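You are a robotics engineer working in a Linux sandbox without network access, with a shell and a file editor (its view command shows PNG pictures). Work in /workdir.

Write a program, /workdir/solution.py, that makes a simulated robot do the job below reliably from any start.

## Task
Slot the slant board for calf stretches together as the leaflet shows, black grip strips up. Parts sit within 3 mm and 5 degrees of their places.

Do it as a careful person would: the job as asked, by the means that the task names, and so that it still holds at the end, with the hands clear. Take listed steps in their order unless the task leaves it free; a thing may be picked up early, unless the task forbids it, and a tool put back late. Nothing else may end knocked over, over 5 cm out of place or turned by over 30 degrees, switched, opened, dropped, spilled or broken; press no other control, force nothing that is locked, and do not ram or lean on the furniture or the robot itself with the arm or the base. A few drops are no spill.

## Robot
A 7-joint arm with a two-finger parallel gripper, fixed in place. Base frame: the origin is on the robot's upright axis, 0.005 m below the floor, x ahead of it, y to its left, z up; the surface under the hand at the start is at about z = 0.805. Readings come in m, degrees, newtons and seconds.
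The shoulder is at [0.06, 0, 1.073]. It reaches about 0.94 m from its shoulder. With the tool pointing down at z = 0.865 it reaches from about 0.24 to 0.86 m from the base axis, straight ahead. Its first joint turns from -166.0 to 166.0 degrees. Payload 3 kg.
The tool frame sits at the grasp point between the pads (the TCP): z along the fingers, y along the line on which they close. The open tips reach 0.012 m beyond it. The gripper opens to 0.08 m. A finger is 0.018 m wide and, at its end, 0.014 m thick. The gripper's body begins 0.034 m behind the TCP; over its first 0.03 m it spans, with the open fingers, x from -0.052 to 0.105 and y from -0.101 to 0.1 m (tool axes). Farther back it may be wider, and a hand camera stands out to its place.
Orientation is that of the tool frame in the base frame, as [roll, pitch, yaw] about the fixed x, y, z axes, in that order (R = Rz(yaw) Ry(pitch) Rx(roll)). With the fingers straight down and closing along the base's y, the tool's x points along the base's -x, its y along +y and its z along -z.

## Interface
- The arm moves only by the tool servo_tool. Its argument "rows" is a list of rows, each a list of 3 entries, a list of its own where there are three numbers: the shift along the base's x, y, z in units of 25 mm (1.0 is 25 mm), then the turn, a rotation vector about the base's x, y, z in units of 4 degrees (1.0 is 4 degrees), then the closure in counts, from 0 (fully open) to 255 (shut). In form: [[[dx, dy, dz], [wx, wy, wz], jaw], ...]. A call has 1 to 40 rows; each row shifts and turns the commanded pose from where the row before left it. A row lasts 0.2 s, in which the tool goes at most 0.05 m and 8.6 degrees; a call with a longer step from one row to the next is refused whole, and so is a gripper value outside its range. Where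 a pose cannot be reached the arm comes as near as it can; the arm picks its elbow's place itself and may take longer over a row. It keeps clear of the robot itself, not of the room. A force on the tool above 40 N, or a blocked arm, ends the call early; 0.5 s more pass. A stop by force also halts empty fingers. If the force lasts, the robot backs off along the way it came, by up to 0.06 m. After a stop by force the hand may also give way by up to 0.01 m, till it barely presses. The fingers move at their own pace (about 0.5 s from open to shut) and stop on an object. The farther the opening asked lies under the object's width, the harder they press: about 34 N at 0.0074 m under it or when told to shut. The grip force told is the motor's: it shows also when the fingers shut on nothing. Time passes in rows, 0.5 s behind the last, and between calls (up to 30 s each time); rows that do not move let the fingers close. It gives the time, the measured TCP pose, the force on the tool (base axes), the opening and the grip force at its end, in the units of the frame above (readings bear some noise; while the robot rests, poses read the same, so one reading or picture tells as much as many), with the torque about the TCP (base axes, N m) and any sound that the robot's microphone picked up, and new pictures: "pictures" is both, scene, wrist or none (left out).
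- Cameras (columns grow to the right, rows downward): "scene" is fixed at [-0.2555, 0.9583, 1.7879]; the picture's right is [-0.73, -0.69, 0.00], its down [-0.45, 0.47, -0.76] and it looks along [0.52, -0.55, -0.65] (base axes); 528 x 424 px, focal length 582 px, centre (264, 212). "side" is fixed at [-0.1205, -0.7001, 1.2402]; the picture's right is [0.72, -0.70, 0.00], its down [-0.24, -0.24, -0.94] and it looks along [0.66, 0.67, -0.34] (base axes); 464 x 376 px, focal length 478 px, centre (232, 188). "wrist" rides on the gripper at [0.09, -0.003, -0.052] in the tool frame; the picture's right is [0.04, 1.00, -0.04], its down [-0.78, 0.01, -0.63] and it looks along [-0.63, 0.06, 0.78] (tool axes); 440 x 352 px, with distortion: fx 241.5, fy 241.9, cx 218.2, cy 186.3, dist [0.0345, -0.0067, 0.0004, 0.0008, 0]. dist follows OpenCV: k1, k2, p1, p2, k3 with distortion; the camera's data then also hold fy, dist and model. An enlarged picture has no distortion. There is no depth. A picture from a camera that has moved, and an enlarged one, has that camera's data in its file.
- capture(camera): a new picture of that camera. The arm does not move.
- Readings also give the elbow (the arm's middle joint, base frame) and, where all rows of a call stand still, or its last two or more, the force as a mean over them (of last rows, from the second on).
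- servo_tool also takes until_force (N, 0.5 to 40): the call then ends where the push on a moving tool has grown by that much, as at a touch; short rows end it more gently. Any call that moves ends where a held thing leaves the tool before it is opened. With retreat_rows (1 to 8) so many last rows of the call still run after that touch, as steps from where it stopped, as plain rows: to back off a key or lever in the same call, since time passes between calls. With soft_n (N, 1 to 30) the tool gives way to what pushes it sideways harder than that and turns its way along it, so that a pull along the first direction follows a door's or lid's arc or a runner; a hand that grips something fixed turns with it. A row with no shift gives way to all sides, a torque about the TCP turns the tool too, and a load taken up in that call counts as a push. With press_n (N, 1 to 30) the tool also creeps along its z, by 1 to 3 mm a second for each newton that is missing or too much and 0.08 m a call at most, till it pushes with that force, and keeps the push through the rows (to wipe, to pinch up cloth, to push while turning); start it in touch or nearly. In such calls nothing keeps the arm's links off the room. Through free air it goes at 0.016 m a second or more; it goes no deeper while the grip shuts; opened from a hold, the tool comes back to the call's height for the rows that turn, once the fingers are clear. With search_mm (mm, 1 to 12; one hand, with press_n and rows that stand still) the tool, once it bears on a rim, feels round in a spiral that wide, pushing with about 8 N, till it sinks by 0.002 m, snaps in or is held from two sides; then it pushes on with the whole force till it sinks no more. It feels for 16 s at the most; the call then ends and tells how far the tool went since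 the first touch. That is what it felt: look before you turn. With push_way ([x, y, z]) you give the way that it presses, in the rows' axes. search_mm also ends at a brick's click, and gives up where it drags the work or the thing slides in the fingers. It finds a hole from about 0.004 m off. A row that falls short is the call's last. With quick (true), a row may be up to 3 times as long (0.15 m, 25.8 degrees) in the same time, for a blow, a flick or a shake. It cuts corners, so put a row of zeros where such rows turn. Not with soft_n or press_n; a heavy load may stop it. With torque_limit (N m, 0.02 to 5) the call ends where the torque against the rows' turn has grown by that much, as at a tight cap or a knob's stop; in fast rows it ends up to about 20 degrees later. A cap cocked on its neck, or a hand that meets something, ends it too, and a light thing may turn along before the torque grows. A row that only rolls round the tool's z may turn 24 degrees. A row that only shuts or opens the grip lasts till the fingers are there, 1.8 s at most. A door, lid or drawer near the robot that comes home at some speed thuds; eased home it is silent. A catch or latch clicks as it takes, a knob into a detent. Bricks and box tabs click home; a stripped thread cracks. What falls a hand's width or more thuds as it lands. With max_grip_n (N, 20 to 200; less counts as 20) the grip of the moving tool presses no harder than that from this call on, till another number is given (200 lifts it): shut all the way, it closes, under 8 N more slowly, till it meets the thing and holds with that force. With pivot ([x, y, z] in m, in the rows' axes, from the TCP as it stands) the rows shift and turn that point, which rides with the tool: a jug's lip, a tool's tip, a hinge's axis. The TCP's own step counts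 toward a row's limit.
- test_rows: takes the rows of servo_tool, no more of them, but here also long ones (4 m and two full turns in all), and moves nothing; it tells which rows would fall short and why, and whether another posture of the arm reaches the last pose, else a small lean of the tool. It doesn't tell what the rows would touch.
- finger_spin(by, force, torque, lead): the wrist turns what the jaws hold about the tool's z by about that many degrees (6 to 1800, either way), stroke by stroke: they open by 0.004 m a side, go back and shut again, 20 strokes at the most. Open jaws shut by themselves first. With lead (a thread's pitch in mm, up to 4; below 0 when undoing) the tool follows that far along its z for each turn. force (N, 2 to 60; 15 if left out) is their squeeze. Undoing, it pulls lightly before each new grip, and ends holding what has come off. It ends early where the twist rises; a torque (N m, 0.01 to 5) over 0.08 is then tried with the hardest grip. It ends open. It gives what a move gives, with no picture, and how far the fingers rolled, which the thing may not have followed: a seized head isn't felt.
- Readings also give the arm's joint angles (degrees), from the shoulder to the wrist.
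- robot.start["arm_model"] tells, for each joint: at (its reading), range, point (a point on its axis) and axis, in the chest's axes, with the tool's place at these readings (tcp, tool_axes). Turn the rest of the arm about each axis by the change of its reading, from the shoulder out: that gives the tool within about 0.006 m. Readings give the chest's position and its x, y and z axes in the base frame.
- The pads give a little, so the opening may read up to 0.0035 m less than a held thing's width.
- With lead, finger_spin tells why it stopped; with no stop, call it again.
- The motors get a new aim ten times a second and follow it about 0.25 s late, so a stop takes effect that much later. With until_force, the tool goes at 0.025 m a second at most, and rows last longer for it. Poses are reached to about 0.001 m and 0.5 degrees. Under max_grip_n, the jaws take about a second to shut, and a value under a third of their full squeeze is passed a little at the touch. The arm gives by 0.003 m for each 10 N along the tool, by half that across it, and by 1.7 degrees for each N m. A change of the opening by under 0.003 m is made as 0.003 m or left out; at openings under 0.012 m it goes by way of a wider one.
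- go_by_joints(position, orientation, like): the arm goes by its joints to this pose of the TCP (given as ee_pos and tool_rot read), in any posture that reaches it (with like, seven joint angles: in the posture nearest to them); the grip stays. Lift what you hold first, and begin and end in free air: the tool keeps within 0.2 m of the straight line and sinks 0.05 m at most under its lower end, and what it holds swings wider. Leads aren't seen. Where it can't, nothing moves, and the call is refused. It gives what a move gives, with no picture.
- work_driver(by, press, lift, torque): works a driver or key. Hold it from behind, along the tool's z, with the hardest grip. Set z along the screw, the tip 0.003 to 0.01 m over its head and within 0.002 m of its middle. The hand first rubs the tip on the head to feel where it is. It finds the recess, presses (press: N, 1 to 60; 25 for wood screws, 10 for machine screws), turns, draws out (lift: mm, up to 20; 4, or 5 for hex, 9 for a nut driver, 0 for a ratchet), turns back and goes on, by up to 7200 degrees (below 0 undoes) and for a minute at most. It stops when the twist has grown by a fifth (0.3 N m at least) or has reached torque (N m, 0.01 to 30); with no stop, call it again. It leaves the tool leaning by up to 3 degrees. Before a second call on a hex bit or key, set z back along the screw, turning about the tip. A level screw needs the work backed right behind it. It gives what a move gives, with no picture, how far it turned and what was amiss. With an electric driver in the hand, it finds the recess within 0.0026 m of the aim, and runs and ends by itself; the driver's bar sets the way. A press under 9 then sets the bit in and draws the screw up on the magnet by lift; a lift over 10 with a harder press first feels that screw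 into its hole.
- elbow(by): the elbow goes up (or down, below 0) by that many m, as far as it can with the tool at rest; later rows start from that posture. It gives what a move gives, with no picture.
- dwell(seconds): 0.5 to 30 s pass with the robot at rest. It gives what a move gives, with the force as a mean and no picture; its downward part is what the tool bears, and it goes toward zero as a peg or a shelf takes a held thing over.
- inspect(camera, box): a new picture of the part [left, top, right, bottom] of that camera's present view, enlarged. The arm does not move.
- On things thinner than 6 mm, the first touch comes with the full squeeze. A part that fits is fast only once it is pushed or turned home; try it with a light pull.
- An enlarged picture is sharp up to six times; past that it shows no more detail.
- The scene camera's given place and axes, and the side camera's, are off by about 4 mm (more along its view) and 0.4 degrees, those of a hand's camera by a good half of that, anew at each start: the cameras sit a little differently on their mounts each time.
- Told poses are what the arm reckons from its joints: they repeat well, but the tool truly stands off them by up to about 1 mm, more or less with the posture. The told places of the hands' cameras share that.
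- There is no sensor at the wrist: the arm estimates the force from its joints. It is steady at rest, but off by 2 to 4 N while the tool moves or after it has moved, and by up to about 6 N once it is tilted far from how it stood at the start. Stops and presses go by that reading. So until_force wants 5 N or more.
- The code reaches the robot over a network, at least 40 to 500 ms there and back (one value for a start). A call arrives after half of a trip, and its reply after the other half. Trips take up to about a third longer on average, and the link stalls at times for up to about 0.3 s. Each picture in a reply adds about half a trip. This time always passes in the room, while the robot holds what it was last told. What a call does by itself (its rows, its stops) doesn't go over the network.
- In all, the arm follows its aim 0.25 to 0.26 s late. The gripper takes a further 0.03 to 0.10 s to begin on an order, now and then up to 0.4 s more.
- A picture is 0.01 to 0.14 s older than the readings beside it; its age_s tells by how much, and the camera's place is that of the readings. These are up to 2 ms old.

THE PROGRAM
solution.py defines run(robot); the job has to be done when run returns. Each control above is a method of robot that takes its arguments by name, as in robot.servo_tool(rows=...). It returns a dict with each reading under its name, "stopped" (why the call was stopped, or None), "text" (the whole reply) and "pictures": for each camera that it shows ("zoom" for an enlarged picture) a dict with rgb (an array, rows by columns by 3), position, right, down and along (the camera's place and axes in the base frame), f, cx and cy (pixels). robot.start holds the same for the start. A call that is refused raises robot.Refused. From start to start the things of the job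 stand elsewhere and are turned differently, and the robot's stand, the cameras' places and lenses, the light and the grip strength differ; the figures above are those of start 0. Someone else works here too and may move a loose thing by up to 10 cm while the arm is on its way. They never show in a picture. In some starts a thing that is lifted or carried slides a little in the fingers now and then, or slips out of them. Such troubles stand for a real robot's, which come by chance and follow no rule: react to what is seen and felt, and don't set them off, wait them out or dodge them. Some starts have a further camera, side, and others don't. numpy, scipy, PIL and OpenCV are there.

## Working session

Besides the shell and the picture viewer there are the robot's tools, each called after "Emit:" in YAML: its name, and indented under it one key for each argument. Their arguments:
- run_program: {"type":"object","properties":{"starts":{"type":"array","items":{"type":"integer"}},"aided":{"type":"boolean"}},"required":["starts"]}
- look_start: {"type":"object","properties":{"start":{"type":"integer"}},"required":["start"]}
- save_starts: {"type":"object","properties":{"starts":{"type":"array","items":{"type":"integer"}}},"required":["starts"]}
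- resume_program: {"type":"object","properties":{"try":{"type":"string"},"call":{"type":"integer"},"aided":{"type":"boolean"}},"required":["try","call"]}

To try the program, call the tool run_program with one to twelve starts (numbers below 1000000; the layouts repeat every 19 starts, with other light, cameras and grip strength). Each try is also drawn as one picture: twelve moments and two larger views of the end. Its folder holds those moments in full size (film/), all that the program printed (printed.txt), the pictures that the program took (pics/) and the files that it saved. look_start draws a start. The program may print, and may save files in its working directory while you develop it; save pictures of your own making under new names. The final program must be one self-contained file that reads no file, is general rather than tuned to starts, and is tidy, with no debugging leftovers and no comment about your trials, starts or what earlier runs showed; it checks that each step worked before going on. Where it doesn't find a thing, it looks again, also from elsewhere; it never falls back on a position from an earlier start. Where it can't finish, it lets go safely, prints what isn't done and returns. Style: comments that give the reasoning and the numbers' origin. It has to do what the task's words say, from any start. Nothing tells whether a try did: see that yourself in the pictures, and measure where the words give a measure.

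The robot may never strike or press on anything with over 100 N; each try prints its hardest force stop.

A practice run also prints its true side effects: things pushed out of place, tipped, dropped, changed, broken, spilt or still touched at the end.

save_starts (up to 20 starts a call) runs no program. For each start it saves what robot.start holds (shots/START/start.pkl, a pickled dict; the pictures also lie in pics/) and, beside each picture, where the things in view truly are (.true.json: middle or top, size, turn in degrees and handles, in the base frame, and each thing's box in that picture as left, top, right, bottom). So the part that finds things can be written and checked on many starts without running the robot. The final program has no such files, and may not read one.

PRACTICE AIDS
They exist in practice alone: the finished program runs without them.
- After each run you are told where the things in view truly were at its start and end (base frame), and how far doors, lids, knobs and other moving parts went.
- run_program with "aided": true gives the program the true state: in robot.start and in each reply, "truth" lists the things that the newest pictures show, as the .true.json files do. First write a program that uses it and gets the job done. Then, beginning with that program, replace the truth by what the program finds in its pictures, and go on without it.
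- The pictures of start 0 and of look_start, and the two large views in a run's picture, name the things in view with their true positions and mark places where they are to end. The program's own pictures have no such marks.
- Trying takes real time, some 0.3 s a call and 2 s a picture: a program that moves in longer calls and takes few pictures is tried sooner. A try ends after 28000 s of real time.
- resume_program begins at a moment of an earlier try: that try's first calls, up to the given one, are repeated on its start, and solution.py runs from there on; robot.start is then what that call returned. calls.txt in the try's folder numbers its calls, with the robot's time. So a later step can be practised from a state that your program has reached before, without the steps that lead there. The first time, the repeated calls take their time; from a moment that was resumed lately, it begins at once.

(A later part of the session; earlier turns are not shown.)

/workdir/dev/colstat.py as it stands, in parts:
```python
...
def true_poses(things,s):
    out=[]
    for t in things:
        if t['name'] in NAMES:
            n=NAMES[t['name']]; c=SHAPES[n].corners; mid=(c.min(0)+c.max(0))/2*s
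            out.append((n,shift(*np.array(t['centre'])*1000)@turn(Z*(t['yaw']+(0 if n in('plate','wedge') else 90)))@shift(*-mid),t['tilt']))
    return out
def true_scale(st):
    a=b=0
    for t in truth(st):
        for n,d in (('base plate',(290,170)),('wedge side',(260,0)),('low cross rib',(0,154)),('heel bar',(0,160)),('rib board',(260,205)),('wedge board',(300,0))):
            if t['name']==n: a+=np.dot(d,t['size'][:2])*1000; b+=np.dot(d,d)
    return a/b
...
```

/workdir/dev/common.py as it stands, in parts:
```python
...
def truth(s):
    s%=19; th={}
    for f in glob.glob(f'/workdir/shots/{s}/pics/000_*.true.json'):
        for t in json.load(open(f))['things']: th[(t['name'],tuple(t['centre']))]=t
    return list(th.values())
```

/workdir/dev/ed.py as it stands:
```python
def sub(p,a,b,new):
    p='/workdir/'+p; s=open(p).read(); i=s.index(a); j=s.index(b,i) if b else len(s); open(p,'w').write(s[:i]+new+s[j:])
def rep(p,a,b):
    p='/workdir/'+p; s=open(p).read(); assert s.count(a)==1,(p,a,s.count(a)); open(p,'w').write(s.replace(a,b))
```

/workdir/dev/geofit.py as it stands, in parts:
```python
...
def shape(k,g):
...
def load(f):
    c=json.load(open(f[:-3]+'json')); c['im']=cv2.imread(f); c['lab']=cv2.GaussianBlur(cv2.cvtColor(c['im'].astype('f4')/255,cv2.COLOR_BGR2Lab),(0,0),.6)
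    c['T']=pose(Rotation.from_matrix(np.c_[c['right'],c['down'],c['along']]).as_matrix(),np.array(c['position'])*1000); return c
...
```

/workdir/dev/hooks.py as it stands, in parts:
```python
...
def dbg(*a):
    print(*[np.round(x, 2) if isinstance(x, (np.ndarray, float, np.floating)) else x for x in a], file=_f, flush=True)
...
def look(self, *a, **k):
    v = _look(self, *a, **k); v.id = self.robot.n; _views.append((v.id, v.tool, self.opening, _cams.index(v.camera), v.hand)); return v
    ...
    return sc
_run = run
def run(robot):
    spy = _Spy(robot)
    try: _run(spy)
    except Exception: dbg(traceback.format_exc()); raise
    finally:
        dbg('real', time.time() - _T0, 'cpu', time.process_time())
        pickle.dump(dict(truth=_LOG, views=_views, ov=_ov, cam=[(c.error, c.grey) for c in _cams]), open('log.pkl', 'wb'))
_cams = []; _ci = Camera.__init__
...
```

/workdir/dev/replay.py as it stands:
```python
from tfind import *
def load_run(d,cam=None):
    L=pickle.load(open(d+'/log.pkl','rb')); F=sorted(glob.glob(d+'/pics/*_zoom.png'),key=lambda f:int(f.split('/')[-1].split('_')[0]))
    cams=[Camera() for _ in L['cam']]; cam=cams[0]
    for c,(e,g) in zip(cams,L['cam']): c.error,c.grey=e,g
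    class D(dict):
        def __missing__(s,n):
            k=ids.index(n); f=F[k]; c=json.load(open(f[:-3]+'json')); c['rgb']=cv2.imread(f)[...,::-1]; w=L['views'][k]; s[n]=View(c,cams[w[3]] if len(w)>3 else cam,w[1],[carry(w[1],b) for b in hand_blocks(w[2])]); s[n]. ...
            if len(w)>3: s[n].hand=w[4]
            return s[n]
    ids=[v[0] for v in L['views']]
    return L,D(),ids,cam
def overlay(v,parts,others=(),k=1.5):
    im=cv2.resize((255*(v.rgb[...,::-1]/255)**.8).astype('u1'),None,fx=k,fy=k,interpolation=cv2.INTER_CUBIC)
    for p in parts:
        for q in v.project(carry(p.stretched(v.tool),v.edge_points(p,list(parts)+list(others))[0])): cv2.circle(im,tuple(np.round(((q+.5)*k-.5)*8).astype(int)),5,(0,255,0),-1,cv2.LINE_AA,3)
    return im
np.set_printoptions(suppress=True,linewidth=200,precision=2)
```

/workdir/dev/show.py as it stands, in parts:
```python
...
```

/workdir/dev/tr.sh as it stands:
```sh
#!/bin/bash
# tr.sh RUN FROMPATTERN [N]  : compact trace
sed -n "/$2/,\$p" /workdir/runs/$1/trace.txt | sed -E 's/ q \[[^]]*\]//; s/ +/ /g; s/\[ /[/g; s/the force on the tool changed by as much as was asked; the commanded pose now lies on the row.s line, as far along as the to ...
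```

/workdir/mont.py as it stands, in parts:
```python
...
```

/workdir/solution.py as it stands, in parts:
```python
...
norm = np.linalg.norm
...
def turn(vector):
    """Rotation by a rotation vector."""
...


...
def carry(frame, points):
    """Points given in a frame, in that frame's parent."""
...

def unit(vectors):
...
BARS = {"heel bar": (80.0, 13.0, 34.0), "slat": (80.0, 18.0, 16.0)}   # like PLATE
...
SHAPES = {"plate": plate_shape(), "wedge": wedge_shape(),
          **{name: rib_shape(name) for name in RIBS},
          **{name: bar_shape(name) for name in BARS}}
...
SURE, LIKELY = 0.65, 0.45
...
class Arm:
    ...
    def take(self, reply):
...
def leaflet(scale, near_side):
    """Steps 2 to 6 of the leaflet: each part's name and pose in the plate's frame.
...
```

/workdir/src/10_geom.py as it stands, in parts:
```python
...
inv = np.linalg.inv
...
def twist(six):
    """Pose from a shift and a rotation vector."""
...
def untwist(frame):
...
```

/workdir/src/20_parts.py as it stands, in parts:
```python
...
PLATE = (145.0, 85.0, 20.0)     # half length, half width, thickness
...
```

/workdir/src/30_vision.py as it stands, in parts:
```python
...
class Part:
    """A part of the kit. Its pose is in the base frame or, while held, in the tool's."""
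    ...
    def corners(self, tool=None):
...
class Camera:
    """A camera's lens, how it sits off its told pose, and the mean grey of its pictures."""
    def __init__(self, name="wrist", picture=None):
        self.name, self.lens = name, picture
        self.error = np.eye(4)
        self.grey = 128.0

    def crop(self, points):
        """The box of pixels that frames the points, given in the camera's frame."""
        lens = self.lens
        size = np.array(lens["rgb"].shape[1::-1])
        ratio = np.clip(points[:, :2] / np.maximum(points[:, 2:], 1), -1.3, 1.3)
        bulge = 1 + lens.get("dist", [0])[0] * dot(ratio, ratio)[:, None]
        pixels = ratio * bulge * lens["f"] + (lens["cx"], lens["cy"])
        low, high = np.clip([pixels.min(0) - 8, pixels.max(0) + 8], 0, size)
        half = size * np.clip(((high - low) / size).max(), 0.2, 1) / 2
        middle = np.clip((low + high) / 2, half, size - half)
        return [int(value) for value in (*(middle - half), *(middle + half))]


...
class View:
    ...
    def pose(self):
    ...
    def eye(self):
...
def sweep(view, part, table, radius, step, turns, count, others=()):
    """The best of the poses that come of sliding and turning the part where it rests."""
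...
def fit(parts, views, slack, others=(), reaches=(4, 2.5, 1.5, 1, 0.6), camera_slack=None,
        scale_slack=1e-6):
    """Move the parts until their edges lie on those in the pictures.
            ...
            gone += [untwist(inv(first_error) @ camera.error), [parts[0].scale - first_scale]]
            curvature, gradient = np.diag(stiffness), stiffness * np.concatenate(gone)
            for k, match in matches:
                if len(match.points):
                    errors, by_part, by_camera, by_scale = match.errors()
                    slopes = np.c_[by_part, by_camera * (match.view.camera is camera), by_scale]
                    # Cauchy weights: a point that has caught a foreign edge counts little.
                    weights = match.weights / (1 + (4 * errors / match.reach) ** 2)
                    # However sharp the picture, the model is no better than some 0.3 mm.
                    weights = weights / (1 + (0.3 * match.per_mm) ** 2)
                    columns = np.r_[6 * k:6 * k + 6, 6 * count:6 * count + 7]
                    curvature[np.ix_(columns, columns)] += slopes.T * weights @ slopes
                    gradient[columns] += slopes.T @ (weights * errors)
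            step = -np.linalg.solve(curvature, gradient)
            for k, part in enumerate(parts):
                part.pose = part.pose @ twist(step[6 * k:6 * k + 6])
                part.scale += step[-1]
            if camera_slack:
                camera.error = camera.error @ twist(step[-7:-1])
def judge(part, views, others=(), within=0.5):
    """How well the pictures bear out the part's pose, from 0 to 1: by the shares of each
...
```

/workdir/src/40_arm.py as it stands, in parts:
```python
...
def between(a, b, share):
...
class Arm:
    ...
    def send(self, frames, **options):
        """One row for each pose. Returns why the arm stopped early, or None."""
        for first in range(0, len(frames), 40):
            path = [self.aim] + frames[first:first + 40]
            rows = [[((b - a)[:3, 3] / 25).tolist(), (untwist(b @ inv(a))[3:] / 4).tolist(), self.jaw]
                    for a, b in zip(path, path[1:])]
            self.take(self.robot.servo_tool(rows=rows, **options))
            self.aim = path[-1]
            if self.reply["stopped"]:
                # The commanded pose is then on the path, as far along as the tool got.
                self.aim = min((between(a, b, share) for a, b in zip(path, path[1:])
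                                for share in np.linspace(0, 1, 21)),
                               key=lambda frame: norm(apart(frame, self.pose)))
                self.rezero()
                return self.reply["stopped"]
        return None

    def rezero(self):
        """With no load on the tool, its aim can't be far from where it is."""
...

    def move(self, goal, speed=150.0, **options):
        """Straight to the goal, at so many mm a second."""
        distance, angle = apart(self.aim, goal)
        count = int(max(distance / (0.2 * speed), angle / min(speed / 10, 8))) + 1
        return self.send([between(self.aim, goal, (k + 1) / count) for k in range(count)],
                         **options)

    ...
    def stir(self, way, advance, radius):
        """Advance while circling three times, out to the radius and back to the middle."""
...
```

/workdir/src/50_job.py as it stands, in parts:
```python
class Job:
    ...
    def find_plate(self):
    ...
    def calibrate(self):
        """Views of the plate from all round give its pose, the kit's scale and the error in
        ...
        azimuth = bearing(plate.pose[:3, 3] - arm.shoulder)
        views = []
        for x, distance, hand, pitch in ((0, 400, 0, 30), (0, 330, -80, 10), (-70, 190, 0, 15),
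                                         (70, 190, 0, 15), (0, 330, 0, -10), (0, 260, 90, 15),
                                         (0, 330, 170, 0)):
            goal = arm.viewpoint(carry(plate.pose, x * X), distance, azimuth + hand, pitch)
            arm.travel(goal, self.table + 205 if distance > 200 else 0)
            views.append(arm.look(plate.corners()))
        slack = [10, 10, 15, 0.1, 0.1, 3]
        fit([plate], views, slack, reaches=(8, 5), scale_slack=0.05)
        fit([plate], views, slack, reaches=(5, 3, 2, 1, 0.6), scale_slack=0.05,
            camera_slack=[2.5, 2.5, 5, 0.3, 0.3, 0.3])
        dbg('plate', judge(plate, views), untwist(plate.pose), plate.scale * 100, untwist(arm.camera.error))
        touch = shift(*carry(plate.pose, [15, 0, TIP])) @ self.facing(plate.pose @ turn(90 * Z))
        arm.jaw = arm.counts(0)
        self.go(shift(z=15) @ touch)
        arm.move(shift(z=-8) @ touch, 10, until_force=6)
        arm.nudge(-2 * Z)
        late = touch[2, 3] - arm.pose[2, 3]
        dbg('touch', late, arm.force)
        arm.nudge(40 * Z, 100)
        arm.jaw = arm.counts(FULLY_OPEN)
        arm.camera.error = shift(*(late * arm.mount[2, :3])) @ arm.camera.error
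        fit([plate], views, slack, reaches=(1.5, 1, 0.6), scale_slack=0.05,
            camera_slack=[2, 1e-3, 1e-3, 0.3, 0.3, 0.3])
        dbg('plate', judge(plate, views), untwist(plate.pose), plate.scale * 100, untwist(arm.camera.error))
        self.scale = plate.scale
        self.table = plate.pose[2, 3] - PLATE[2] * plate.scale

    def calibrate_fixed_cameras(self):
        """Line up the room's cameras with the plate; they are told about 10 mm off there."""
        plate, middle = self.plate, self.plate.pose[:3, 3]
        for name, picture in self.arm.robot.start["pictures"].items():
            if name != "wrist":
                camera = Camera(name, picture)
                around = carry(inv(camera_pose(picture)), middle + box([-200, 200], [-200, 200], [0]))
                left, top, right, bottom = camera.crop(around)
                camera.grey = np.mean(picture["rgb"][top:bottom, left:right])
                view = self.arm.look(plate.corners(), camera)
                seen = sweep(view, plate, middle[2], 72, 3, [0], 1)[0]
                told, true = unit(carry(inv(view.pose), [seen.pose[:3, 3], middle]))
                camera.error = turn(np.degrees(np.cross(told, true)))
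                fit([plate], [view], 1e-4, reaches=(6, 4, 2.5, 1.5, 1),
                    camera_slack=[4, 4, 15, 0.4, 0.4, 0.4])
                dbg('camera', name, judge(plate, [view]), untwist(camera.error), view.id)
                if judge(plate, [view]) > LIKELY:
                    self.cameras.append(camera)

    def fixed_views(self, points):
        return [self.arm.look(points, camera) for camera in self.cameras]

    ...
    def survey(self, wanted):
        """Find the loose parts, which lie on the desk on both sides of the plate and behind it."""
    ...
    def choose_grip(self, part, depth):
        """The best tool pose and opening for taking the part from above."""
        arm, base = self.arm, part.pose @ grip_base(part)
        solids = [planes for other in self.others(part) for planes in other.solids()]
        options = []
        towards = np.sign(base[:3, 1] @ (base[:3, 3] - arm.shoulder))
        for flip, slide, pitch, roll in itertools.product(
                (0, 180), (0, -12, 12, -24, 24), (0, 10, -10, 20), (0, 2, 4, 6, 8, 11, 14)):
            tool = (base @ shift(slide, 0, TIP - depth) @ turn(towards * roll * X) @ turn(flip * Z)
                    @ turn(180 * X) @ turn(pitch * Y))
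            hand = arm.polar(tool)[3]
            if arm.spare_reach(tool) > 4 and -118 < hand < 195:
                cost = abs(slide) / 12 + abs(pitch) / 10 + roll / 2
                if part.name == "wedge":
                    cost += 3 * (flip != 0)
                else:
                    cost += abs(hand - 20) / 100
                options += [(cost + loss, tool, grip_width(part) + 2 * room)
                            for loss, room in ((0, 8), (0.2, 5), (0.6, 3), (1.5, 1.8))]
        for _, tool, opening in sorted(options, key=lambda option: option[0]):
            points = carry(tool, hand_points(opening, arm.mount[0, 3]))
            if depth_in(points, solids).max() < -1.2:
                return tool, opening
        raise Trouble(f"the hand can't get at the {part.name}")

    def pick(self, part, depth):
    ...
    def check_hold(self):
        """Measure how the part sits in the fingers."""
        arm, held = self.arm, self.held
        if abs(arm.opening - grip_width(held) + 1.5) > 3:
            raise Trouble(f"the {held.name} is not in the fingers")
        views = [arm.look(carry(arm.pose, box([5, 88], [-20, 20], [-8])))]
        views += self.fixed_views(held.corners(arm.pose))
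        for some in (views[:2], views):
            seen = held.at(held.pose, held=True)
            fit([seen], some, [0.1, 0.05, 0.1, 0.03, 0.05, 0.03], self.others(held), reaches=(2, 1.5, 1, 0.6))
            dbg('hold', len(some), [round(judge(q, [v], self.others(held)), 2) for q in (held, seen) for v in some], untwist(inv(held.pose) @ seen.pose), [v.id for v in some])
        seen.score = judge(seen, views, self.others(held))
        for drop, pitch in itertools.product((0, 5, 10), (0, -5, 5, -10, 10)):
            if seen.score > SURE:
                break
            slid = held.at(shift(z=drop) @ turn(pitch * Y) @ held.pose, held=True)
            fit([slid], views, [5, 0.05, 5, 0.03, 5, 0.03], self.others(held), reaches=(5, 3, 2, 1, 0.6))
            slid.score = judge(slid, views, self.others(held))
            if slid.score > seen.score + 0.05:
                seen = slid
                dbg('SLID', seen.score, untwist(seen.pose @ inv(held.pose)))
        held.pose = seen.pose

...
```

View /workdir/pics/a.png

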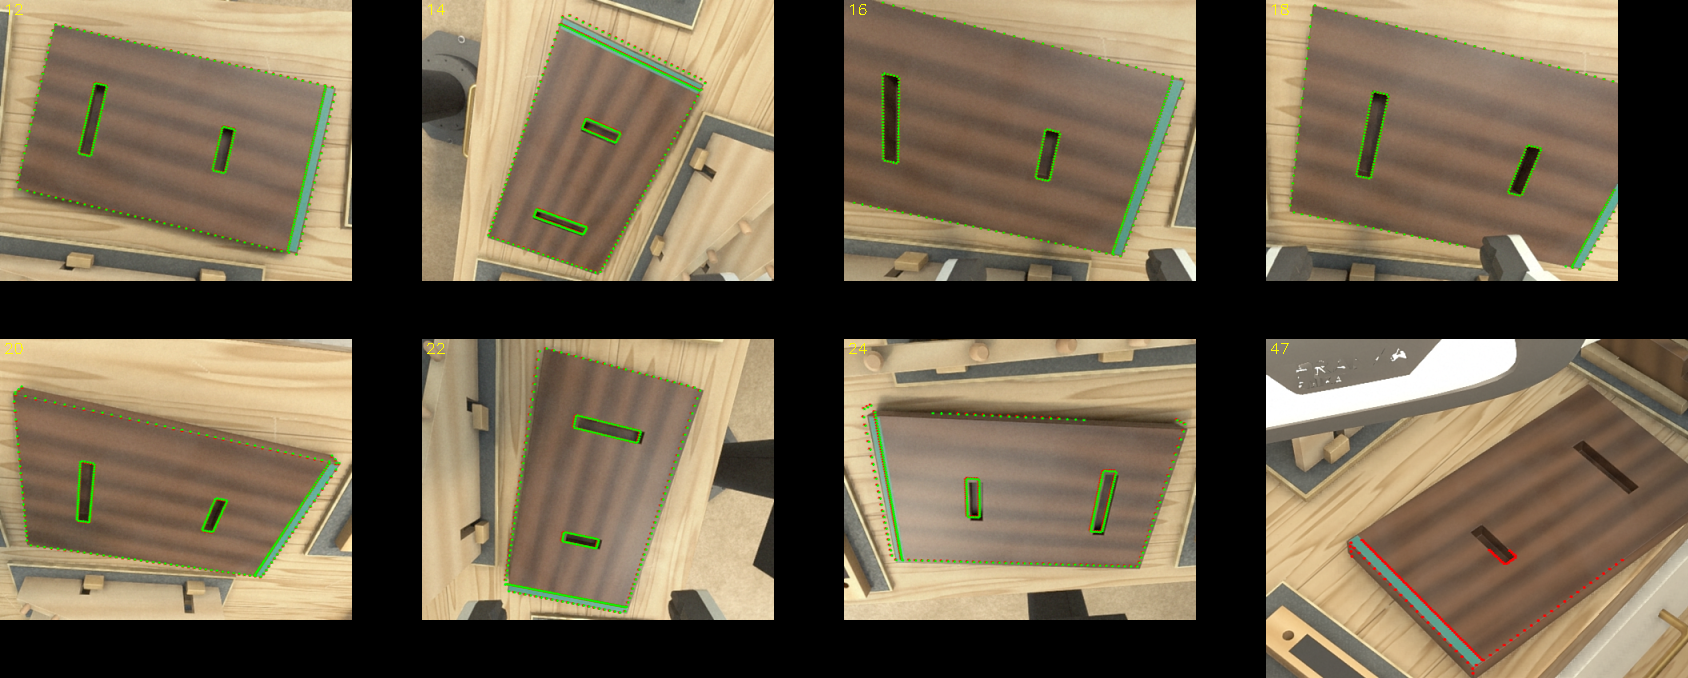

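```bash
cd /workdir
cd dev && python3 - <<'E'
from ed import *
p='src/30_vision.py'
rep(p,"""                    # However sharp the picture, the model is no better than some 0.3 mm.
                    weights = weights / (1 + (0.3 * match.per_mm) ** 2)
""","""                    # However sharp the picture, the model is no better than some 0.3 mm,
                    # and some ten neighbouring points share their error.
                    weights = 0.1 * weights / (0.5 ** 2 + (0.3 * match.per_mm) ** 2)
""")
E
cat > t8.py <<'E'
from replay import *
for d in sys.argv[1:]:
    st=int(d.split('start')[1]); L,D,ids,cam=load_run('/workdir/runs/'+d); V=[D[i] for i in ids[5:12]]
    s=true_scale(st); TP=true_poses(truth(st),s); T=[Part(n,F,s) for n,F,_ in TP if n=='plate'][0]
    rng=np.random.default_rng(0)
    for k in range(3):
        cam.error=np.eye(4); p=Part('plate',T.pose@twist(rng.normal(size=6)*[4,4,5,0,0,.7]),s+rng.normal()*.012)
        fit([p],V,[10,10,15,.05,.05,3],reaches=(16,16,12,8,8,5,3,2,1,.6),scale_slack=.05,camera_slack=[2.5,2.5,5,.3,.3,.3])
        print(d,np.array([judge(p,[v]) for v in V]),untwist(inv(T.pose)@p.pose)[:5],round(100*(p.scale-s),2),untwist(cam.error))
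E
python3 t8.py 010_start1 010_start5 007_start13 007_start14 007_start17; python3 -c "
import pickle;m=pickle.load(open('/workdir/shots/0/start.pkl','rb'))['arm_model']
for k,v in m.items(): print(k,v)
import cv2;print(cv2.__version__,cv2.createLineSegmentDetector())"
```

```text
010_start1 [0.77 0.85 0.8  0.78 0.93 0.62 0.48] [-0.63 -0.1   0.16  0.02  0.02] -0.21 [-1.93 -4.62  0.84  0.   -0.05 -0.22]
010_start1 [0.77 0.85 0.81 0.78 0.93 0.62 0.48] [-0.63 -0.1   0.15  0.02  0.02] -0.21 [-1.92 -4.62  0.84  0.   -0.05 -0.22]
010_start1 [0.77 0.85 0.8  0.78 0.93 0.62 0.48] [-0.63 -0.1   0.16  0.02  0.02] -0.21 [-1.92 -4.62  0.84  0.   -0.05 -0.22]
010_start5 [0.55 0.77 0.7  0.66 0.95 0.42 0.13] [0.64 0.54 0.78 0.01 0.02] 0.1 [-1.25 -0.95  1.21  0.1   0.19 -0.05]
010_start5 [0.54 0.77 0.7  0.66 0.95 0.41 0.13] [0.64 0.53 0.78 0.01 0.02] 0.1 [-1.25 -0.95  1.22  0.11  0.19 -0.05]
010_start5 [0.55 0.77 0.7  0.66 0.95 0.42 0.13] [0.64 0.54 0.78 0.01 0.02] 0.1 [-1.25 -0.96  1.22  0.1   0.19 -0.06]
007_start13 [0.75 0.8  0.96 0.81 0.67 0.   0.8 ] [-0.74 -1.18 -1.05 -0.01  0.02] -0.61 [-0.04  1.87  7.36 -0.11 -0.15 -0.22]
007_start13 [0.75 0.8  0.96 0.81 0.66 0.   0.8 ] [-0.74 -1.18 -1.07 -0.01  0.02] -0.61 [-0.04  1.87  7.37 -0.11 -0.15 -0.22]
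007_start13 [0.75 0.8  0.96 0.81 0.66 0.   0.8 ] [-0.75 -1.18 -1.06 -0.01  0.02] -0.61 [-0.05  1.87  7.38 -0.11 -0.15 -0.22]
007_start14 [0.77 0.87 0.92 0.66 0.54 0.   0.  ] [ 0.13 -0.7  -1.43 -0.02 -0.03] -0.51 [ 2.42  0.12  3.33 -0.19 -0.08  0.35]
007_start14 [0.78 0.87 0.92 0.66 0.54 0.   0.  ] [ 0.14 -0.7  -1.43 -0.02 -0.03] -0.51 [ 2.45  0.12  3.31 -0.19 -0.08  0.36]
007_start14 [0.77 0.87 0.92 0.67 0.54 0.   0.  ] [ 0.13 -0.7  -1.44 -0.02 -0.03] -0.52 [ 2.42  0.12  3.34 -0.18 -0.08  0.35]
007_start17 [0.87 0.85 0.93 0.81 0.66 0.   0.62] [-0.4   0.18 -0.49  0.    0.01] -0.08 [-0.47  2.31  1.88  0.18 -0.01 -0.07]
007_start17 [0.87 0.86 0.92 0.81 0.65 0.   0.62] [-0.4   0.18 -0.5   0.    0.01] -0.07 [-0.46  2.29  1.88  0.17 -0.01 -0.07]
007_start17 [0.88 0.86 0.92 0.81 0.66 0.   0.62] [-0.4   0.18 -0.5   0.    0.01] -0.07 [-0.46  2.29  1.87  0.17 -0.01 -0.07]
at [-6.04, -22.22, -19.63, 138.38, -8.18, 62.91, -20.55]
range [[-164.0, 164.0], [-99.0, 99.0], [-164.0, 164.0], [6.0, 174.0], [-164.0, 164.0], [-33.0, 179.0], [-209.0, 119.0]]
point [[0.06, 0.0, 0.0], [0.06, 0.0, 0.0], [-0.0588, 0.0126, 0.2925], [0.0098, -0.0226, 0.3219], [0.3606, -0.1667, 0.2197], [0.3606, -0.1667, 0.2197], [0.4429, -0.1975, 0.1127]]
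axis [[0.0, 0.0, 1.0], [0.1052, 0.9945, 0.0], [-0.3761, 0.0398, 0.9257], [0.4084, 0.9039, 0.1271], [0.8336, -0.3126, -0.4555], [0.3513, 0.9363, 0.0005], [0.0, 0.0005, -1.0]]
slides [False, False, False, False, False, False, False]
tcp [0.4429, -0.1975, 0.0127]
tool_axes [[-1.0, 0.0002, 0.0], [0.0002, 1.0, 0.0005], [0.0, 0.0005, -1.0]]
4.12.0 < cv2.LineSegmentDetector 0x7f472dc59290>
```

```bash
cd /workdir/dev && python3 - <<'E'
from ed import *
p='src/50_job.py'
sub(p,"        slack = [10, 10, 15, 0.1","        dbg('plate', judge",'''            if len(views) == 1:
                fixed = [arm.look(plate.corners(), Camera(name, picture))
                         for name, picture in arm.robot.start["pictures"].items() if name != "wrist"]
        slack = [10, 10, 15, 0.05, 0.05, 3]
        fit([plate], views, slack, reaches=(16, 16, 12, 8, 8, 5, 3, 2, 1, 0.6), scale_slack=0.05,
            camera_slack=[2.5, 2.5, 5, 0.3, 0.3, 0.3])
''')
rep(p,"camera_slack=[2, 1e-3, 1e-3, 0.3, 0.3, 0.3])","camera_slack=[2, 1e-2, 1e-2, 0.3, 0.3, 0.3])")
sub(p,"\n    def calibrate_fixed_cameras","    def fixed_views",'''        for view in fixed:
            self.line_up(view)

    def line_up(self, view):
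        """Correct a fixed camera by its view of the plate; it is told some 10 mm off there."""
        plate, middle, camera = self.plate, self.plate.pose[:3, 3], view.camera
        camera.grey = 1.1 * view.rgb.mean()
        seen = sweep(view, plate, middle[2], 72, 3, [0], 1)[0]
        told, true = unit(carry(inv(view.pose), [seen.pose[:3, 3], middle]))
        camera.error = turn(np.degrees(np.cross(told, true)))
        fit([plate], [view], 1e-4, reaches=(6, 4, 2.5, 1.5, 1), camera_slack=[4, 4, 15, 0.4, 0.4, 0.4])
        dbg('camera', camera.name, judge(plate, [view]), untwist(camera.error), view.id)
        if judge(plate, [view]) > LIKELY:
            self.cameras.append(camera)

''')
rep(p,"[0.1, 0.05, 0.1, 0.03, 0.05, 0.03]","[0.5, 0.2, 0.5, 0.1, 0.3, 0.1]")
rep(p,"(0, 2, 4, 6, 8, 11, 14)):","(0, 2, -2, 4, -4, 6, -6, 8, -8, 11, -11, 14, -14)):")
sub(p,"def run(robot):",None,'''    def prepare(self):
        self.find_plate()
        self.calibrate()
        near = -np.sign(self.plate.pose[:3, 1] @ (self.plate.pose[:3, 3] - self.arm.shoulder))
        self.steps = leaflet(self.scale, near)
        self.survey([name for name, _ in self.steps])

    def step(self):
        name, place = self.steps[len(self.built)]
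        part = min((p for p in self.loose if p.name == name), key=lambda p: norm(p.middle() - self.plate.middle()) * (-1 if name == 'slat' else 1))
        self.pick(part, 25 if name not in BARS else 16 if name == "heel bar" else 8 if self.built[-1].name == "heel bar" else 10)
        self.place(place)


def run(robot):
    job = Job(robot)
    try:
        job.prepare()
        while len(job.built) < len(job.steps):
            job.step()
    except Trouble as trouble:
        print(trouble); dbg(trouble)
''')
p='dev/hooks.py'
rep(p,"_run = run",'''RESUME = None
import io
class _P(pickle.Pickler):
    def persistent_id(s, o):
        if isinstance(o, _Spy): return ('spy',)
        if isinstance(o, Shape): return ('shape', [k for k, v in SHAPES.items() if v is o][0])
        if isinstance(o, type) and globals().get(o.__name__) is o and o.__module__ == Job.__module__: return ('class', o.__name__)
_step = Job.step
def step(self):
    dbg('=====', self.steps[min(len(self.built), 9)][0], self.arm.robot.n)
    with open('state_%d.pkl' % self.arm.robot.n, 'wb') as f: _P(f).dump(self.__dict__)
    return _step(self)
Job.step = step
_prepare = Job.prepare
def prepare(self):
    if not RESUME: return _prepare(self)
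    spy = self.arm.robot
    class U(pickle.Unpickler):
        def persistent_load(s, p): return spy if p[0] == 'spy' else SHAPES[p[1]] if p[0] == 'shape' else globals()[p[1]]
    self.__dict__.update(U(io.BytesIO(_STATE)).load()); spy.n = RESUME; self.arm.take(spy.start); _cams[:] = [self.arm.camera] + self.cameras
Job.prepare = prepare
_ainit = Arm.__init__
def _arminit(self, robot):
    if RESUME: self.robot = robot; self.shoulder = np.array([60, 0, 1073.])
    else: _ainit(self, robot)
Arm.__init__ = _arminit
_run = run''')
E
cd ..; cat > build.sh <<'E'
#!/bin/bash
# build.sh [RUNDIR CALL] : with arguments, embeds the saved state for resume_program; EXTRA=file adds test code
cd /workdir; cat src/*.py dev/hooks.py $EXTRA > solution.py
if [ -n "$1" ]; then python3 -c "
import base64,zlib;print('import base64,zlib; RESUME = $2; _STATE = zlib.decompress(base64.b64decode(%r))'%base64.b64encode(zlib.compress(open('runs/$1/state_$2.pkl','rb').read())))" >> solution.py; fi
python3 -m py_compile solution.py
E
cd dev; python3 - <<'E'
from ed import *
rep('src/30_vision.py','''        self.name, self.lens = name, picture
''','''        self.name = name
        self.lens = picture and {key: value for key, value in picture.items() if key != "rgb"}
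        self.size = picture and np.array(picture["rgb"].shape[1::-1])
''')
rep('src/30_vision.py','''        lens = self.lens
        size = np.array(lens["rgb"].shape[1::-1])
''','''        lens, size = self.lens, self.size
''')
E
cd ..; ./build.sh
```

```text
(no output)
```

Emit:
run_program:
  starts: [5,8]

```text
start 5: the program ran to its end; ended at 160 s after 87 calls; force stops 0; side effects: sb rib low is still touched; picture: runs/011_start5/film.png
truly, at the start (base frame, m): base plate middle [0.525, 0.199, 0.804], turned -85.0 degrees; low cross rib middle [0.531, -0.013, 0.834], turned 93.0 degrees; tall cross rib middle [0.534, -0.079, 0.854], turned 93.0 degrees; wedge side middle [0.685, 0.203, 0.871], turned 100.0 degrees; wedge side middle [0.755, 0.215, 0.871], turned 100.0 degrees; heel bar middle [0.546, -0.125, 0.82], turned 104.0 degrees; tread slat middle [0.473, 0.66, 0.808], turned 41.0 degrees; tread slat middle [0.47, 0.537, 0.811], turned 88.0 degrees; tread slat middle [0.49, 0.48, 0.811], turned 89.0 degrees; tread slat middle [0.474, 0.424, 0.811], turned 92.0 degrees; tread slat middle [0.556, -0.234, 0.811], turned -120.0 degrees; tread board middle [0.49, 0.51, 0.798], turned -91.0 degrees
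truly, at the end (base frame, m): base plate middle [0.525, 0.199, 0.804], turned -85.0 degrees; low cross rib middle [0.529, 0.007, 0.834], turned 93.0 degrees; tall cross rib middle [0.532, 0.112, 0.852], turned 95.0 degrees; wedge side middle [0.685, 0.203, 0.871], turned 100.0 degrees; wedge side middle [0.755, 0.215, 0.871], turned 100.0 degrees; heel bar middle [0.545, -0.102, 0.82], turned 107.0 degrees; tread slat middle [0.473, 0.66, 0.808], turned 41.0 degrees; tread slat middle [0.47, 0.537, 0.811], turned 88.0 degrees; tread slat middle [0.49, 0.48, 0.811], turned 89.0 degrees; tread slat middle [0.474, 0.424, 0.811], turned 92.0 degrees; tread slat middle [0.555, -0.209, 0.811], turned -120.0 degrees; rib board middle [0.535, -0.095, 0.805], turned -86.0 degrees; add key middle [0.72, -0.146, 0.853], slid to -0.0 (shut 0.0, open 0.002); hold timer middle [0.717, -0.186, 0.823], turned -85.0 degrees; start key middle [0.723, -0.185, 0.853], slid to -0.0 (shut 0.0, open 0.002); clear key middle [0.727, -0.225, 0.853], slid to -0.0 (shut 0.0, open 0.002)
truly, parts that move: add key slides from 0 (shut) to 2 (open) mm: -0 at the start, -0 to -0 on the way, -0 at the end; start key slides from 0 (shut) to 2 (open) mm: -0 at the start, -0 to -0 on the way, -0 at the end; clear key slides from 0 (shut) to 2 (open) mm: -0 at the start, -0 to -0 on the way, -0 at the end; middle bench drawer slides from 0 (shut) to 360 (open) mm: 0 at the start, 0 to 0 on the way, 0 at the end; mat spray trigger turns from 0 (shut) to 20 (open) degrees: -0 at the start, -0 to -0 on the way, -0 at the end
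the fingers met something at the low rib

start 8: the program ran to its end; ended at 176 s after 76 calls; force stops 0; side effects: sb rib tall is still touched; picture: runs/011_start8/film.png
truly, at the start (base frame, m): base plate middle [0.357, 0.325, 0.805], turned -52.0 degrees; low cross rib middle [0.478, 0.151, 0.834], turned 135.0 degrees; tall cross rib middle [0.523, 0.106, 0.853], turned 136.0 degrees; wedge side middle [0.477, 0.434, 0.869], turned 130.0 degrees; wedge side middle [0.53, 0.478, 0.869], turned 130.0 degrees; heel bar middle [0.56, 0.052, 0.82], turned 116.0 degrees; tread slat middle [0.012, 0.73, 0.804], turned -65.0 degrees; tread slat middle [0.104, 0.556, 0.811], turned -46.0 degrees; tread slat middle [0.141, 0.508, 0.811], turned 126.0 degrees; tread slat middle [0.178, 0.463, 0.811], turned 130.0 degrees; tread slat middle [0.595, -0.037, 0.811], turned 134.0 degrees; tread board middle [0.128, 0.551, 0.8], turned -49.0 degrees
truly, at the end (base frame, m): base plate middle [0.357, 0.324, 0.805], turned -52.0 degrees; low cross rib middle [0.465, 0.164, 0.834], turned 135.0 degrees; tall cross rib middle [0.408, 0.259, 0.851], turned 128.0 degrees; wedge side middle [0.477, 0.434, 0.869], turned 130.0 degrees; wedge side middle [0.53, 0.478, 0.869], turned 130.0 degrees; heel bar middle [0.542, 0.069, 0.82], turned 117.0 degrees; tread slat middle [0.012, 0.73, 0.804], turned -65.0 degrees; tread slat middle [0.104, 0.556, 0.811], turned -46.0 degrees; tread slat middle [0.141, 0.508, 0.811], turned 126.0 degrees; tread slat middle [0.178, 0.463, 0.811], turned 130.0 degrees; tread slat middle [0.579, -0.02, 0.811], turned 137.0 degrees; rib board middle [0.534, 0.095, 0.806], turned -45.0 degrees; wedge board middle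 [0.503, 0.456, 0.807], turned -50.0 degrees; add key middle [0.673, 0.2, 0.854], slid to -0.0 (shut 0.0, open 0.002); middle bench drawer middle [0.416, 0.4, 0.664], slid to 0.0 (shut 0.0, open 0.36); start key middle [0.703, 0.173, 0.854], slid to -0.0 (shut 0.0, open 0.002)
truly, parts that move: add key slides from 0 (shut) to 2 (open) mm: -0 at the start, -0 to -0 on the way, -0 at the end; start key slides from 0 (shut) to 2 (open) mm: -0 at the start, -0 to -0 on the way, -0 at the end; clear key slides from 0 (shut) to 2 (open) mm: -0 at the start, -0 to -0 on the way, -0 at the end; middle bench drawer slides from 0 (shut) to 360 (open) mm: 0 at the start, 0 to 0 on the way, 0 at the end
the tall rib does not go in
```

```bash
cd /workdir; dev/tr.sh 011_start5 '^camera' 400 170| grep -v '^ #' | grep -v '^seat\|^ \[\|^grip\|^hold 2\|^found'; dev/tr.sh 011_start5 '#55' 7 170; echo; dev/tr.sh 011_start8 '^plate' 400 190| grep -v '^ #[234]\|^found' | head -60
```

```text
camera scene 0.95 [1.18 -0.78 3.08 0.05 -0.02 -0.41] 13
camera side 0.85 [0.9 1.75 -4.16 0.15 -0.04 -0.08] 14
===== tall rib 48
examine tall rib 0.77 [0.42 0.3 0.19 -0.11 0.08 0.18] [50, 52]
hover 0.87 [-0.19 -0.1 -0.08 -0. 0.01 0.05] 54
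build 0.81 [-0.21 -0.9 0.01 0. 0.01 0.11] [60, 62]
hold 3 [0.65, 0.06, 0.0, 0.81, 0.86, 0.85] [0.61 -0.06 -1.08 0.03 0.11 0.05] [65, 66, 67]
settled [0.28 -0. 12.94 0.28 0.04 12.78] aim 13.75 stop 0.0
stirred [0.43 -0.06 9.97 0.43 0.11 9.94] aim 10.25 stop 0.0
lowered [0.7 -0.1 0.37 0.7 -0.06 0.34] aim 0.39 stop 0.0
build 0.55 [0.77 0.39 0. -0. 0. -0.14] [75, 77]
 tall rib 0.91 [0.1 -0.01 0.16 0.28 0.08 0.34]
 with fixed [0.84, 0.9, 0.92, 0.69] [0.3 0.16 0.36 0.26 0.05 0.3 ]
===== low rib 79
examine low rib 0.04 [-1.58 -0.68 1.52 -0. -0. 0.61] [81, 83]
hover 0.07 [0.05 0.05 0.02 -0.01 -0.01 -0.11] 85
the fingers met something at the low rib
real 151.0 cpu 37.99
 #55 t120 2 [535.4 -86.3 920.5] F [-1.0, 0.0, -0.3] w 28.3 0.0 lag [0.9 0.7 -0. ] [0.2 -0. -0.2]
 #56 t122 7 {'until_force': 9} [535.2 -79.7 891.3] F [0.4, -0.8, 0.0] w 28.3 0.1 lag [1.2 0. -0.1] [0.2 -0.1 -0.1]
 #57 t123 2 [535.1 -79.3 891.1] F [0.6, -0.8, -0.8] w 12.2 34.8 lag [1.1 0.4 -0.3] [0.3 -0. 0.3]
 #58 t124 3 [534.9 -79.3 920.5] F [0.1, -0.4, -3.5] w 12.2 35.3 lag [0.9 0.4 -0.9] [0.1 -0. 0.4]
 #59 t128 15 [537.8 72.5 928.3] F [0.9, 0.1, -0.9] w 12.2 35.0 lag [0.7 0.2 -0.3] [0.2 -0.1 0.1]
 #61 t129 3 [531.1 152.2 927.6] F [1.3, -1.8, -3.0] w 12.2 34.9 lag [0.7 0.2 -0.8] [0.2 0. 0.1]
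build 0.81 [-0.21 -0.9 0.01 0. 0.01 0.11] [60, 62]

plates [(0.46, array([365., 322., 815.]), 1.0184938574466516), (0.76, array([358., 324., 814.]), 0.9760554124579115)]
 #11 t31 18 [399.1 372.2 1125.2] F [-1.2, -2.0, -3.4] w 80.0 0.0 lag [-0.6 0.1 0.1] [-0.3 0. -0.3]
 #15 t36 18 [338.4 338.8 1061.9] F [-2.6, -0.2, -2.5] w 80.0 0.0 lag [-0.1 -0.4 0.4] [0.1 0.2 -0. ]
 #17 t40 17 [332.2 401.6 927.2] F [-1.6, -2.2, -2.7] w 80.0 0.0 lag [-0.2 0.6 1. ] [0. -0.1 -0.1]
 #19 t42 7 [418.7 291.5 927.3] F [-1.3, -1.5, -3.9] w 80.0 0.1 lag [-0.3 0.5 0.8] [0. -0.1 -0.2]
plate 0.61 [356.87 324.27 815.33 -0.05 -0.08 -51.93] 97.6 [0.83 -0.67 -0.45 0.02 -0. 0.13]
touch -0.65 [-2.6 -1.2 3.3]
plate 0.6 [356.93 324.31 815.84 -0.04 -0.06 -51.95] 97.63 [0.77 -0.29 -0.97 0.04 -0. 0.15]
camera scene 0.94 [-0.07 -2.54 5.74 0.13 -0.09 0.14] 13
camera side 0.0 [-0.18 0.22 -1.78 1. -3.49 -0.06] 14
===== tall rib 48
 #51 t125 6 [495.9 159.1 1050.9] F [-1.7, -0.2, -2.0] w 79.4 0.1 lag [-0.1 0. -1.5] [-0.1 -0.3 -0.1]
examine tall rib 0.87 [0.08 0.56 0.56 0.02 0.03 0.2 ] [50, 52]
grip [0. 0. 13. -0. 21.94 -178.66] 27.72 301.43 [12.85 474.95 888.47 32.69 11.75 7.52 0. ]
 #53 t128 9 [530.6 97.9 930.9] F [-1.6, 0.1, -2.0] w 27.6 0.1 lag [-0.1 -0.1 -1.2] [0. 0.3 -0.1]
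hover 0.78 [0.03 -0.1 -0.07 0.03 0.03 -0. ] 54
 #55 t129 2 [527.7 100.2 916.5] F [-1.3, -0.9, -1.5] w 27.6 0.1 lag [-0.6 -0.3 -1. ] [0.1 0.2 -0.1]
 #56 t131 7 {'until_force': 9} [522.7 105.5 886.7] F [-1.5, -0.6, -2.3] w 27.6 0.1 lag [-0.4 -0.1 -1.7] [0. 0.3 -0.1]
 #57 t132 2 [522.5 105.9 886.6] F [-3.1, 0.9, -3.2] w 11.7 29.5 lag [-0.6 0.3 -1.8] [0.2 0.4 -0.2]
 #58 t133 3 [522.6 105.4 916.8] F [-1.3, -0.7, -3.8] w 11.3 28.7 lag [-0.5 -0.2 -1.6] [-0. 0.1 -0.2]
 #59 t137 15 [432.6 226.7 923. ] F [-0.4, 1.2, -4.0] w 11.0 29.1 lag [-0. -0.6 -1.2] [0.2 0.1 0.1]
 #61 t138 3 [383.5 290.1 922.6] F [-2.2, 1.4, -3.3] w 11.0 28.7 lag [0.2 -0.2 -1.5] [0.1 0.1 -0. ]
build 0.85 [-0.14 -0.24 -0. 0. 0. -0.03] [60, 62]
 #63 t139 2 [407.8 258.1 924.4] F [-0.9, -0.6, -3.9] w 11.0 28.7 lag [0.1 -0.7 -1.4] [0.1 0.1 -0.1]
 #64 t140 2 [407.8 258.6 910.8] F [0.2, -0.7, -1.1] w 11.0 29.0 lag [0.1 -0.1 -0. ] [0.1 0. -0. ]
hold 2 [0.11, 0.44, 0.11, 0.47] [-0.04 0.01 -0.02 -0.01 -0.06 -0. ] [65, 66]
hold 2 [0.11, 0.44, 0.11, 0.47] [-0.04 0.01 -0.02 -0.01 -0.06 -0. ] [65, 66]
SLID 0.39 [0.98 -0.01 4. -0. -3.29 0. ]
SLID 0.49 [0.2 -0. 10.22 -0. -0.36 -0. ]
 #67 t142 1 {'until_force': 7} [407.8 258.9 907.1] F [-0.7, -0.5, -1.4] w 11.0 29.2 lag [-0.1 0. -0.4] [0.3 -0.3 -0. ]
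settled [0.6 0.27 12.51 0.59 0.25 13.03] aim 13.22 stop 0.0
 #68 t148 26 [407.9 258.8 905.5] F [-2.2, 1.0, 2.3] w 11.0 29.1 lag [-0. -0.1 1.5] [0. -0. 0.1]
stirred [-0.02 -0.09 11.15 -0.02 0.01 11.18] aim 9.72 stop 0.0
 #69 t149 8 {'until_force': 7} [407.9 258.7 905.5] F [-1.4, 1.6, -1.9] w 11.0 28.9 stopped in row 3: TOUCH lag [-0. -0.2 1.5] [0. -0. -0.]
lowered [-0.08 -0.1 11.15 -0.08 -0.13 11.18] aim 9.72 stop 0.0
 #70 t155 26 [408.1 258.6 905.5] F [-2.1, 1.7, 6.7] w 11.0 28.8 lag [0.2 -0.3 4. ] [0.2 -0. 0.1]
stirred [0.17 -0.21 11.09 0.17 -0.11 11.24] aim 7.22 stop 0.0
 #71 t156 7 {'until_force': 7} [408. 258.7 905.5] F [-0.9, 2.1, -0.7] w 11.0 29.0 stopped in row 3: TOUCH
rezero [0.06 -0.19 -3.95 -0.01 -0.12 -0.08] lag [0. 0. 0.] [0. -0. 0.]
lowered [0.16 -0.23 11.09 0.16 -0.13 11.24] aim 11.17 stop 0.0
 #72 t162 26 [408. 258.8 905.5] F [-4.2, -1.5, 3.9] w 11.0 28.7 lag [-0. 0.1 2.5] [0.1 0.1 -0. ]
stirred [0.22 0.01 11.09 0.22 0.11 11.24] aim 8.67 stop 0.0
 #73 t163 8 {'until_force': 7} [408.1 258.7 905.5] F [-0.8, -0.2, -2.3] w 11.0 28.8 stopped in row 3: TOUCH
rezero [-0.07 -0.05 -2.5 -0. -0. 0.1 ] lag [0. 0. 0.] [0. -0. 0.]
lowered [0.24 -0.23 11.09 0.24 -0.25 11.24] aim 11.17 stop 0.0
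 #74 t169 26 [408.2 258.5 905.5] F [-5.4, 0.4, 3.2] w 11.0 29.1 lag [0.1 -0.2 2.5] [0.2 0. 0.1]
stirred [0.35 -0.19 11.03 0.35 -0.09 11.3 ] aim 8.67 stop 0.0
 #75 t170 8 {'until_force': 7} [408.2 258.5 905.5] F [-0.2, 1.9, -5.4] w 11.0 29.5 stopped in row 4: TOUCH
rezero [0.06 -0.21 -2.5 -0. -0.1 -0. ] lag [0. 0. 0.] [-0. 0. -0.]
lowered [0.35 -0.45 11.03 0.35 -0.47 11.3 ] aim 11.17 stop 0.0
 #76 t176 26 [407.9 258.6 905.5] F [-3.3, -2.7, 5.3] w 11.0 29.2 lag [-0.3 0.1 2.5] [0.1 0.1 0.1]
stirred [0.17 -0.09 11.03 0.17 0.01 11.3 ] aim 8.67 stop 0.0
the tall rib does not go in
real 191.99 cpu 48.34
```

```bash
cd /workdir; for r in 011_start5 011_start8 010_start1; do grep '^   #' runs/$r/trace.txt | sed -E 's/.*lag//' | tr -d '[]' | python3 -c "
import sys,numpy as np; a=np.array([list(map(float,l.split())) for l in sys.stdin if len(l.split())==6])[:36]
for k in range(3): print(' '.join('%3d'%(10*v) for v in a[:,k]))
print()"; done; python3 dev/show.py 011_start8 3 0.9 14 65 66
```

```text
 -2  -5  -7   0   3   0  -4   2  -4  -1  -2  -4   7   6   7   3  10   3   8  12  10   7  11  13  11  10   7  10   9  12  11   9   7   7  14  12
 -2  -1  -1   6   4   1   2   1   1   0   2  -4   1  -3  -2   1   7   8   3  -3   4   2   2   2   3  -1   4   1   7   0   4   4   2   2   0   5
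 -5   3  -2   2   3  -8  -8 -12  -8 -12 -26   1 -11   0  19  -4  -3   0  -1  -2   1   2   0  -5   1  -5  -3  -2   0  -1  -3  -9  -3  -8  -4  -2

  1   4  -2  -4   2  -6  -1  -2  -3  -1  -1   0  -3 -11 -12 -12  -8 -10  -8  -4  -6  -8  -4  -8  -9  -3  -1  -1  -6  -4  -6  -5   0   2   1   1
  2   2  -1   3   6   1  -4   6   5   4  -2   1  -3   2   2  -5  -5   0   8   5  -1  -1   4   1  -4  -2   0  -1  -3  -1   3  -2  -6  -2  -7  -1
 -9  -4  -3  -4  -5   1   4  10   8   8  18  11  12   0  18  -4  -6  -5 -11   1  -7  -4 -12  -4 -14 -14 -15 -12 -10 -17 -18 -16 -12 -15 -14   0

  1  -5  -4   2   1   3   3   2   2   0   6  -5   6   8   7  -1   1   2  -2   5   1  10   7   6   5   1   6  12   9   3   2   3   4   6   5   7
  6  10   0  -1   1  -6  -6   1  -5  -1  -4  -2   3   3   3   1   0   0   3  -3   0  -3  -4   5   2  -6  -3  -6 -10  -5  -6  -4  -4  -1 -10  -1
  2   0   0   2  -1  -3  -8  -8  -8  -6 -16 -14 -11   0  19  -5 -11   3  -4   8   0  -3   2  -1   3   1   4   1   3   1   3  -5  -4  -8  -2  -3
```

View /workdir/pics/a.png

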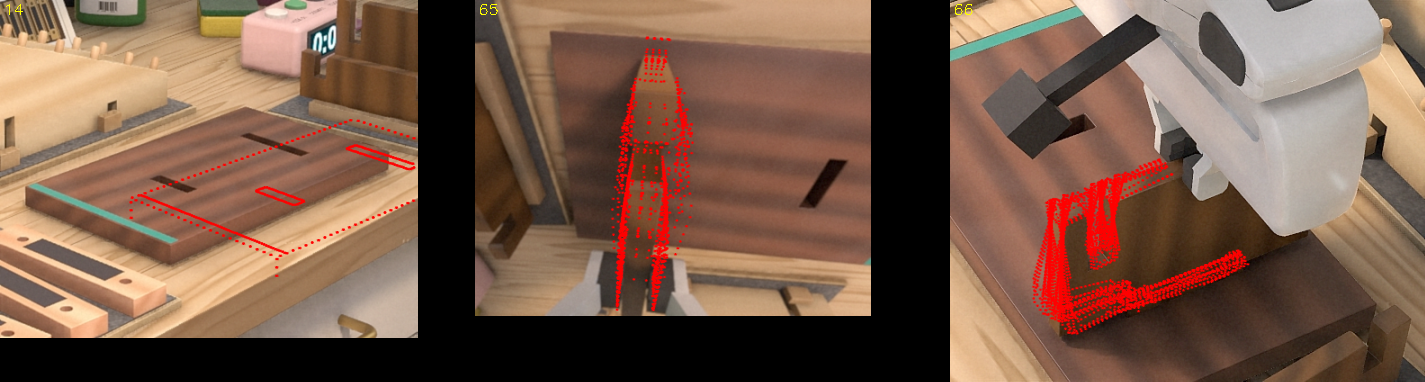

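```bash
cd /workdir/dev && python3 - <<'E'
from ed import *
rep('src/50_job.py','+ roll / 2','+ abs(roll) / 2')
p='src/40_arm.py'
sub(p,'            self.aim = path[-1]','    def move(','''            if self.reply["stopped"]:
                self.aim = self.pose
                return self.reply["stopped"]
            self.aim = path[-1]
        return None

''')
rep(p,'''        self.rezero()
''','''        # With no load on the tool, a lasting gap between aim and pose is an error in the aim.
        self.aim = between(self.aim, self.pose, 0.25)
''')
E
cd ..; ./build.sh
```

```text
(no output)
```

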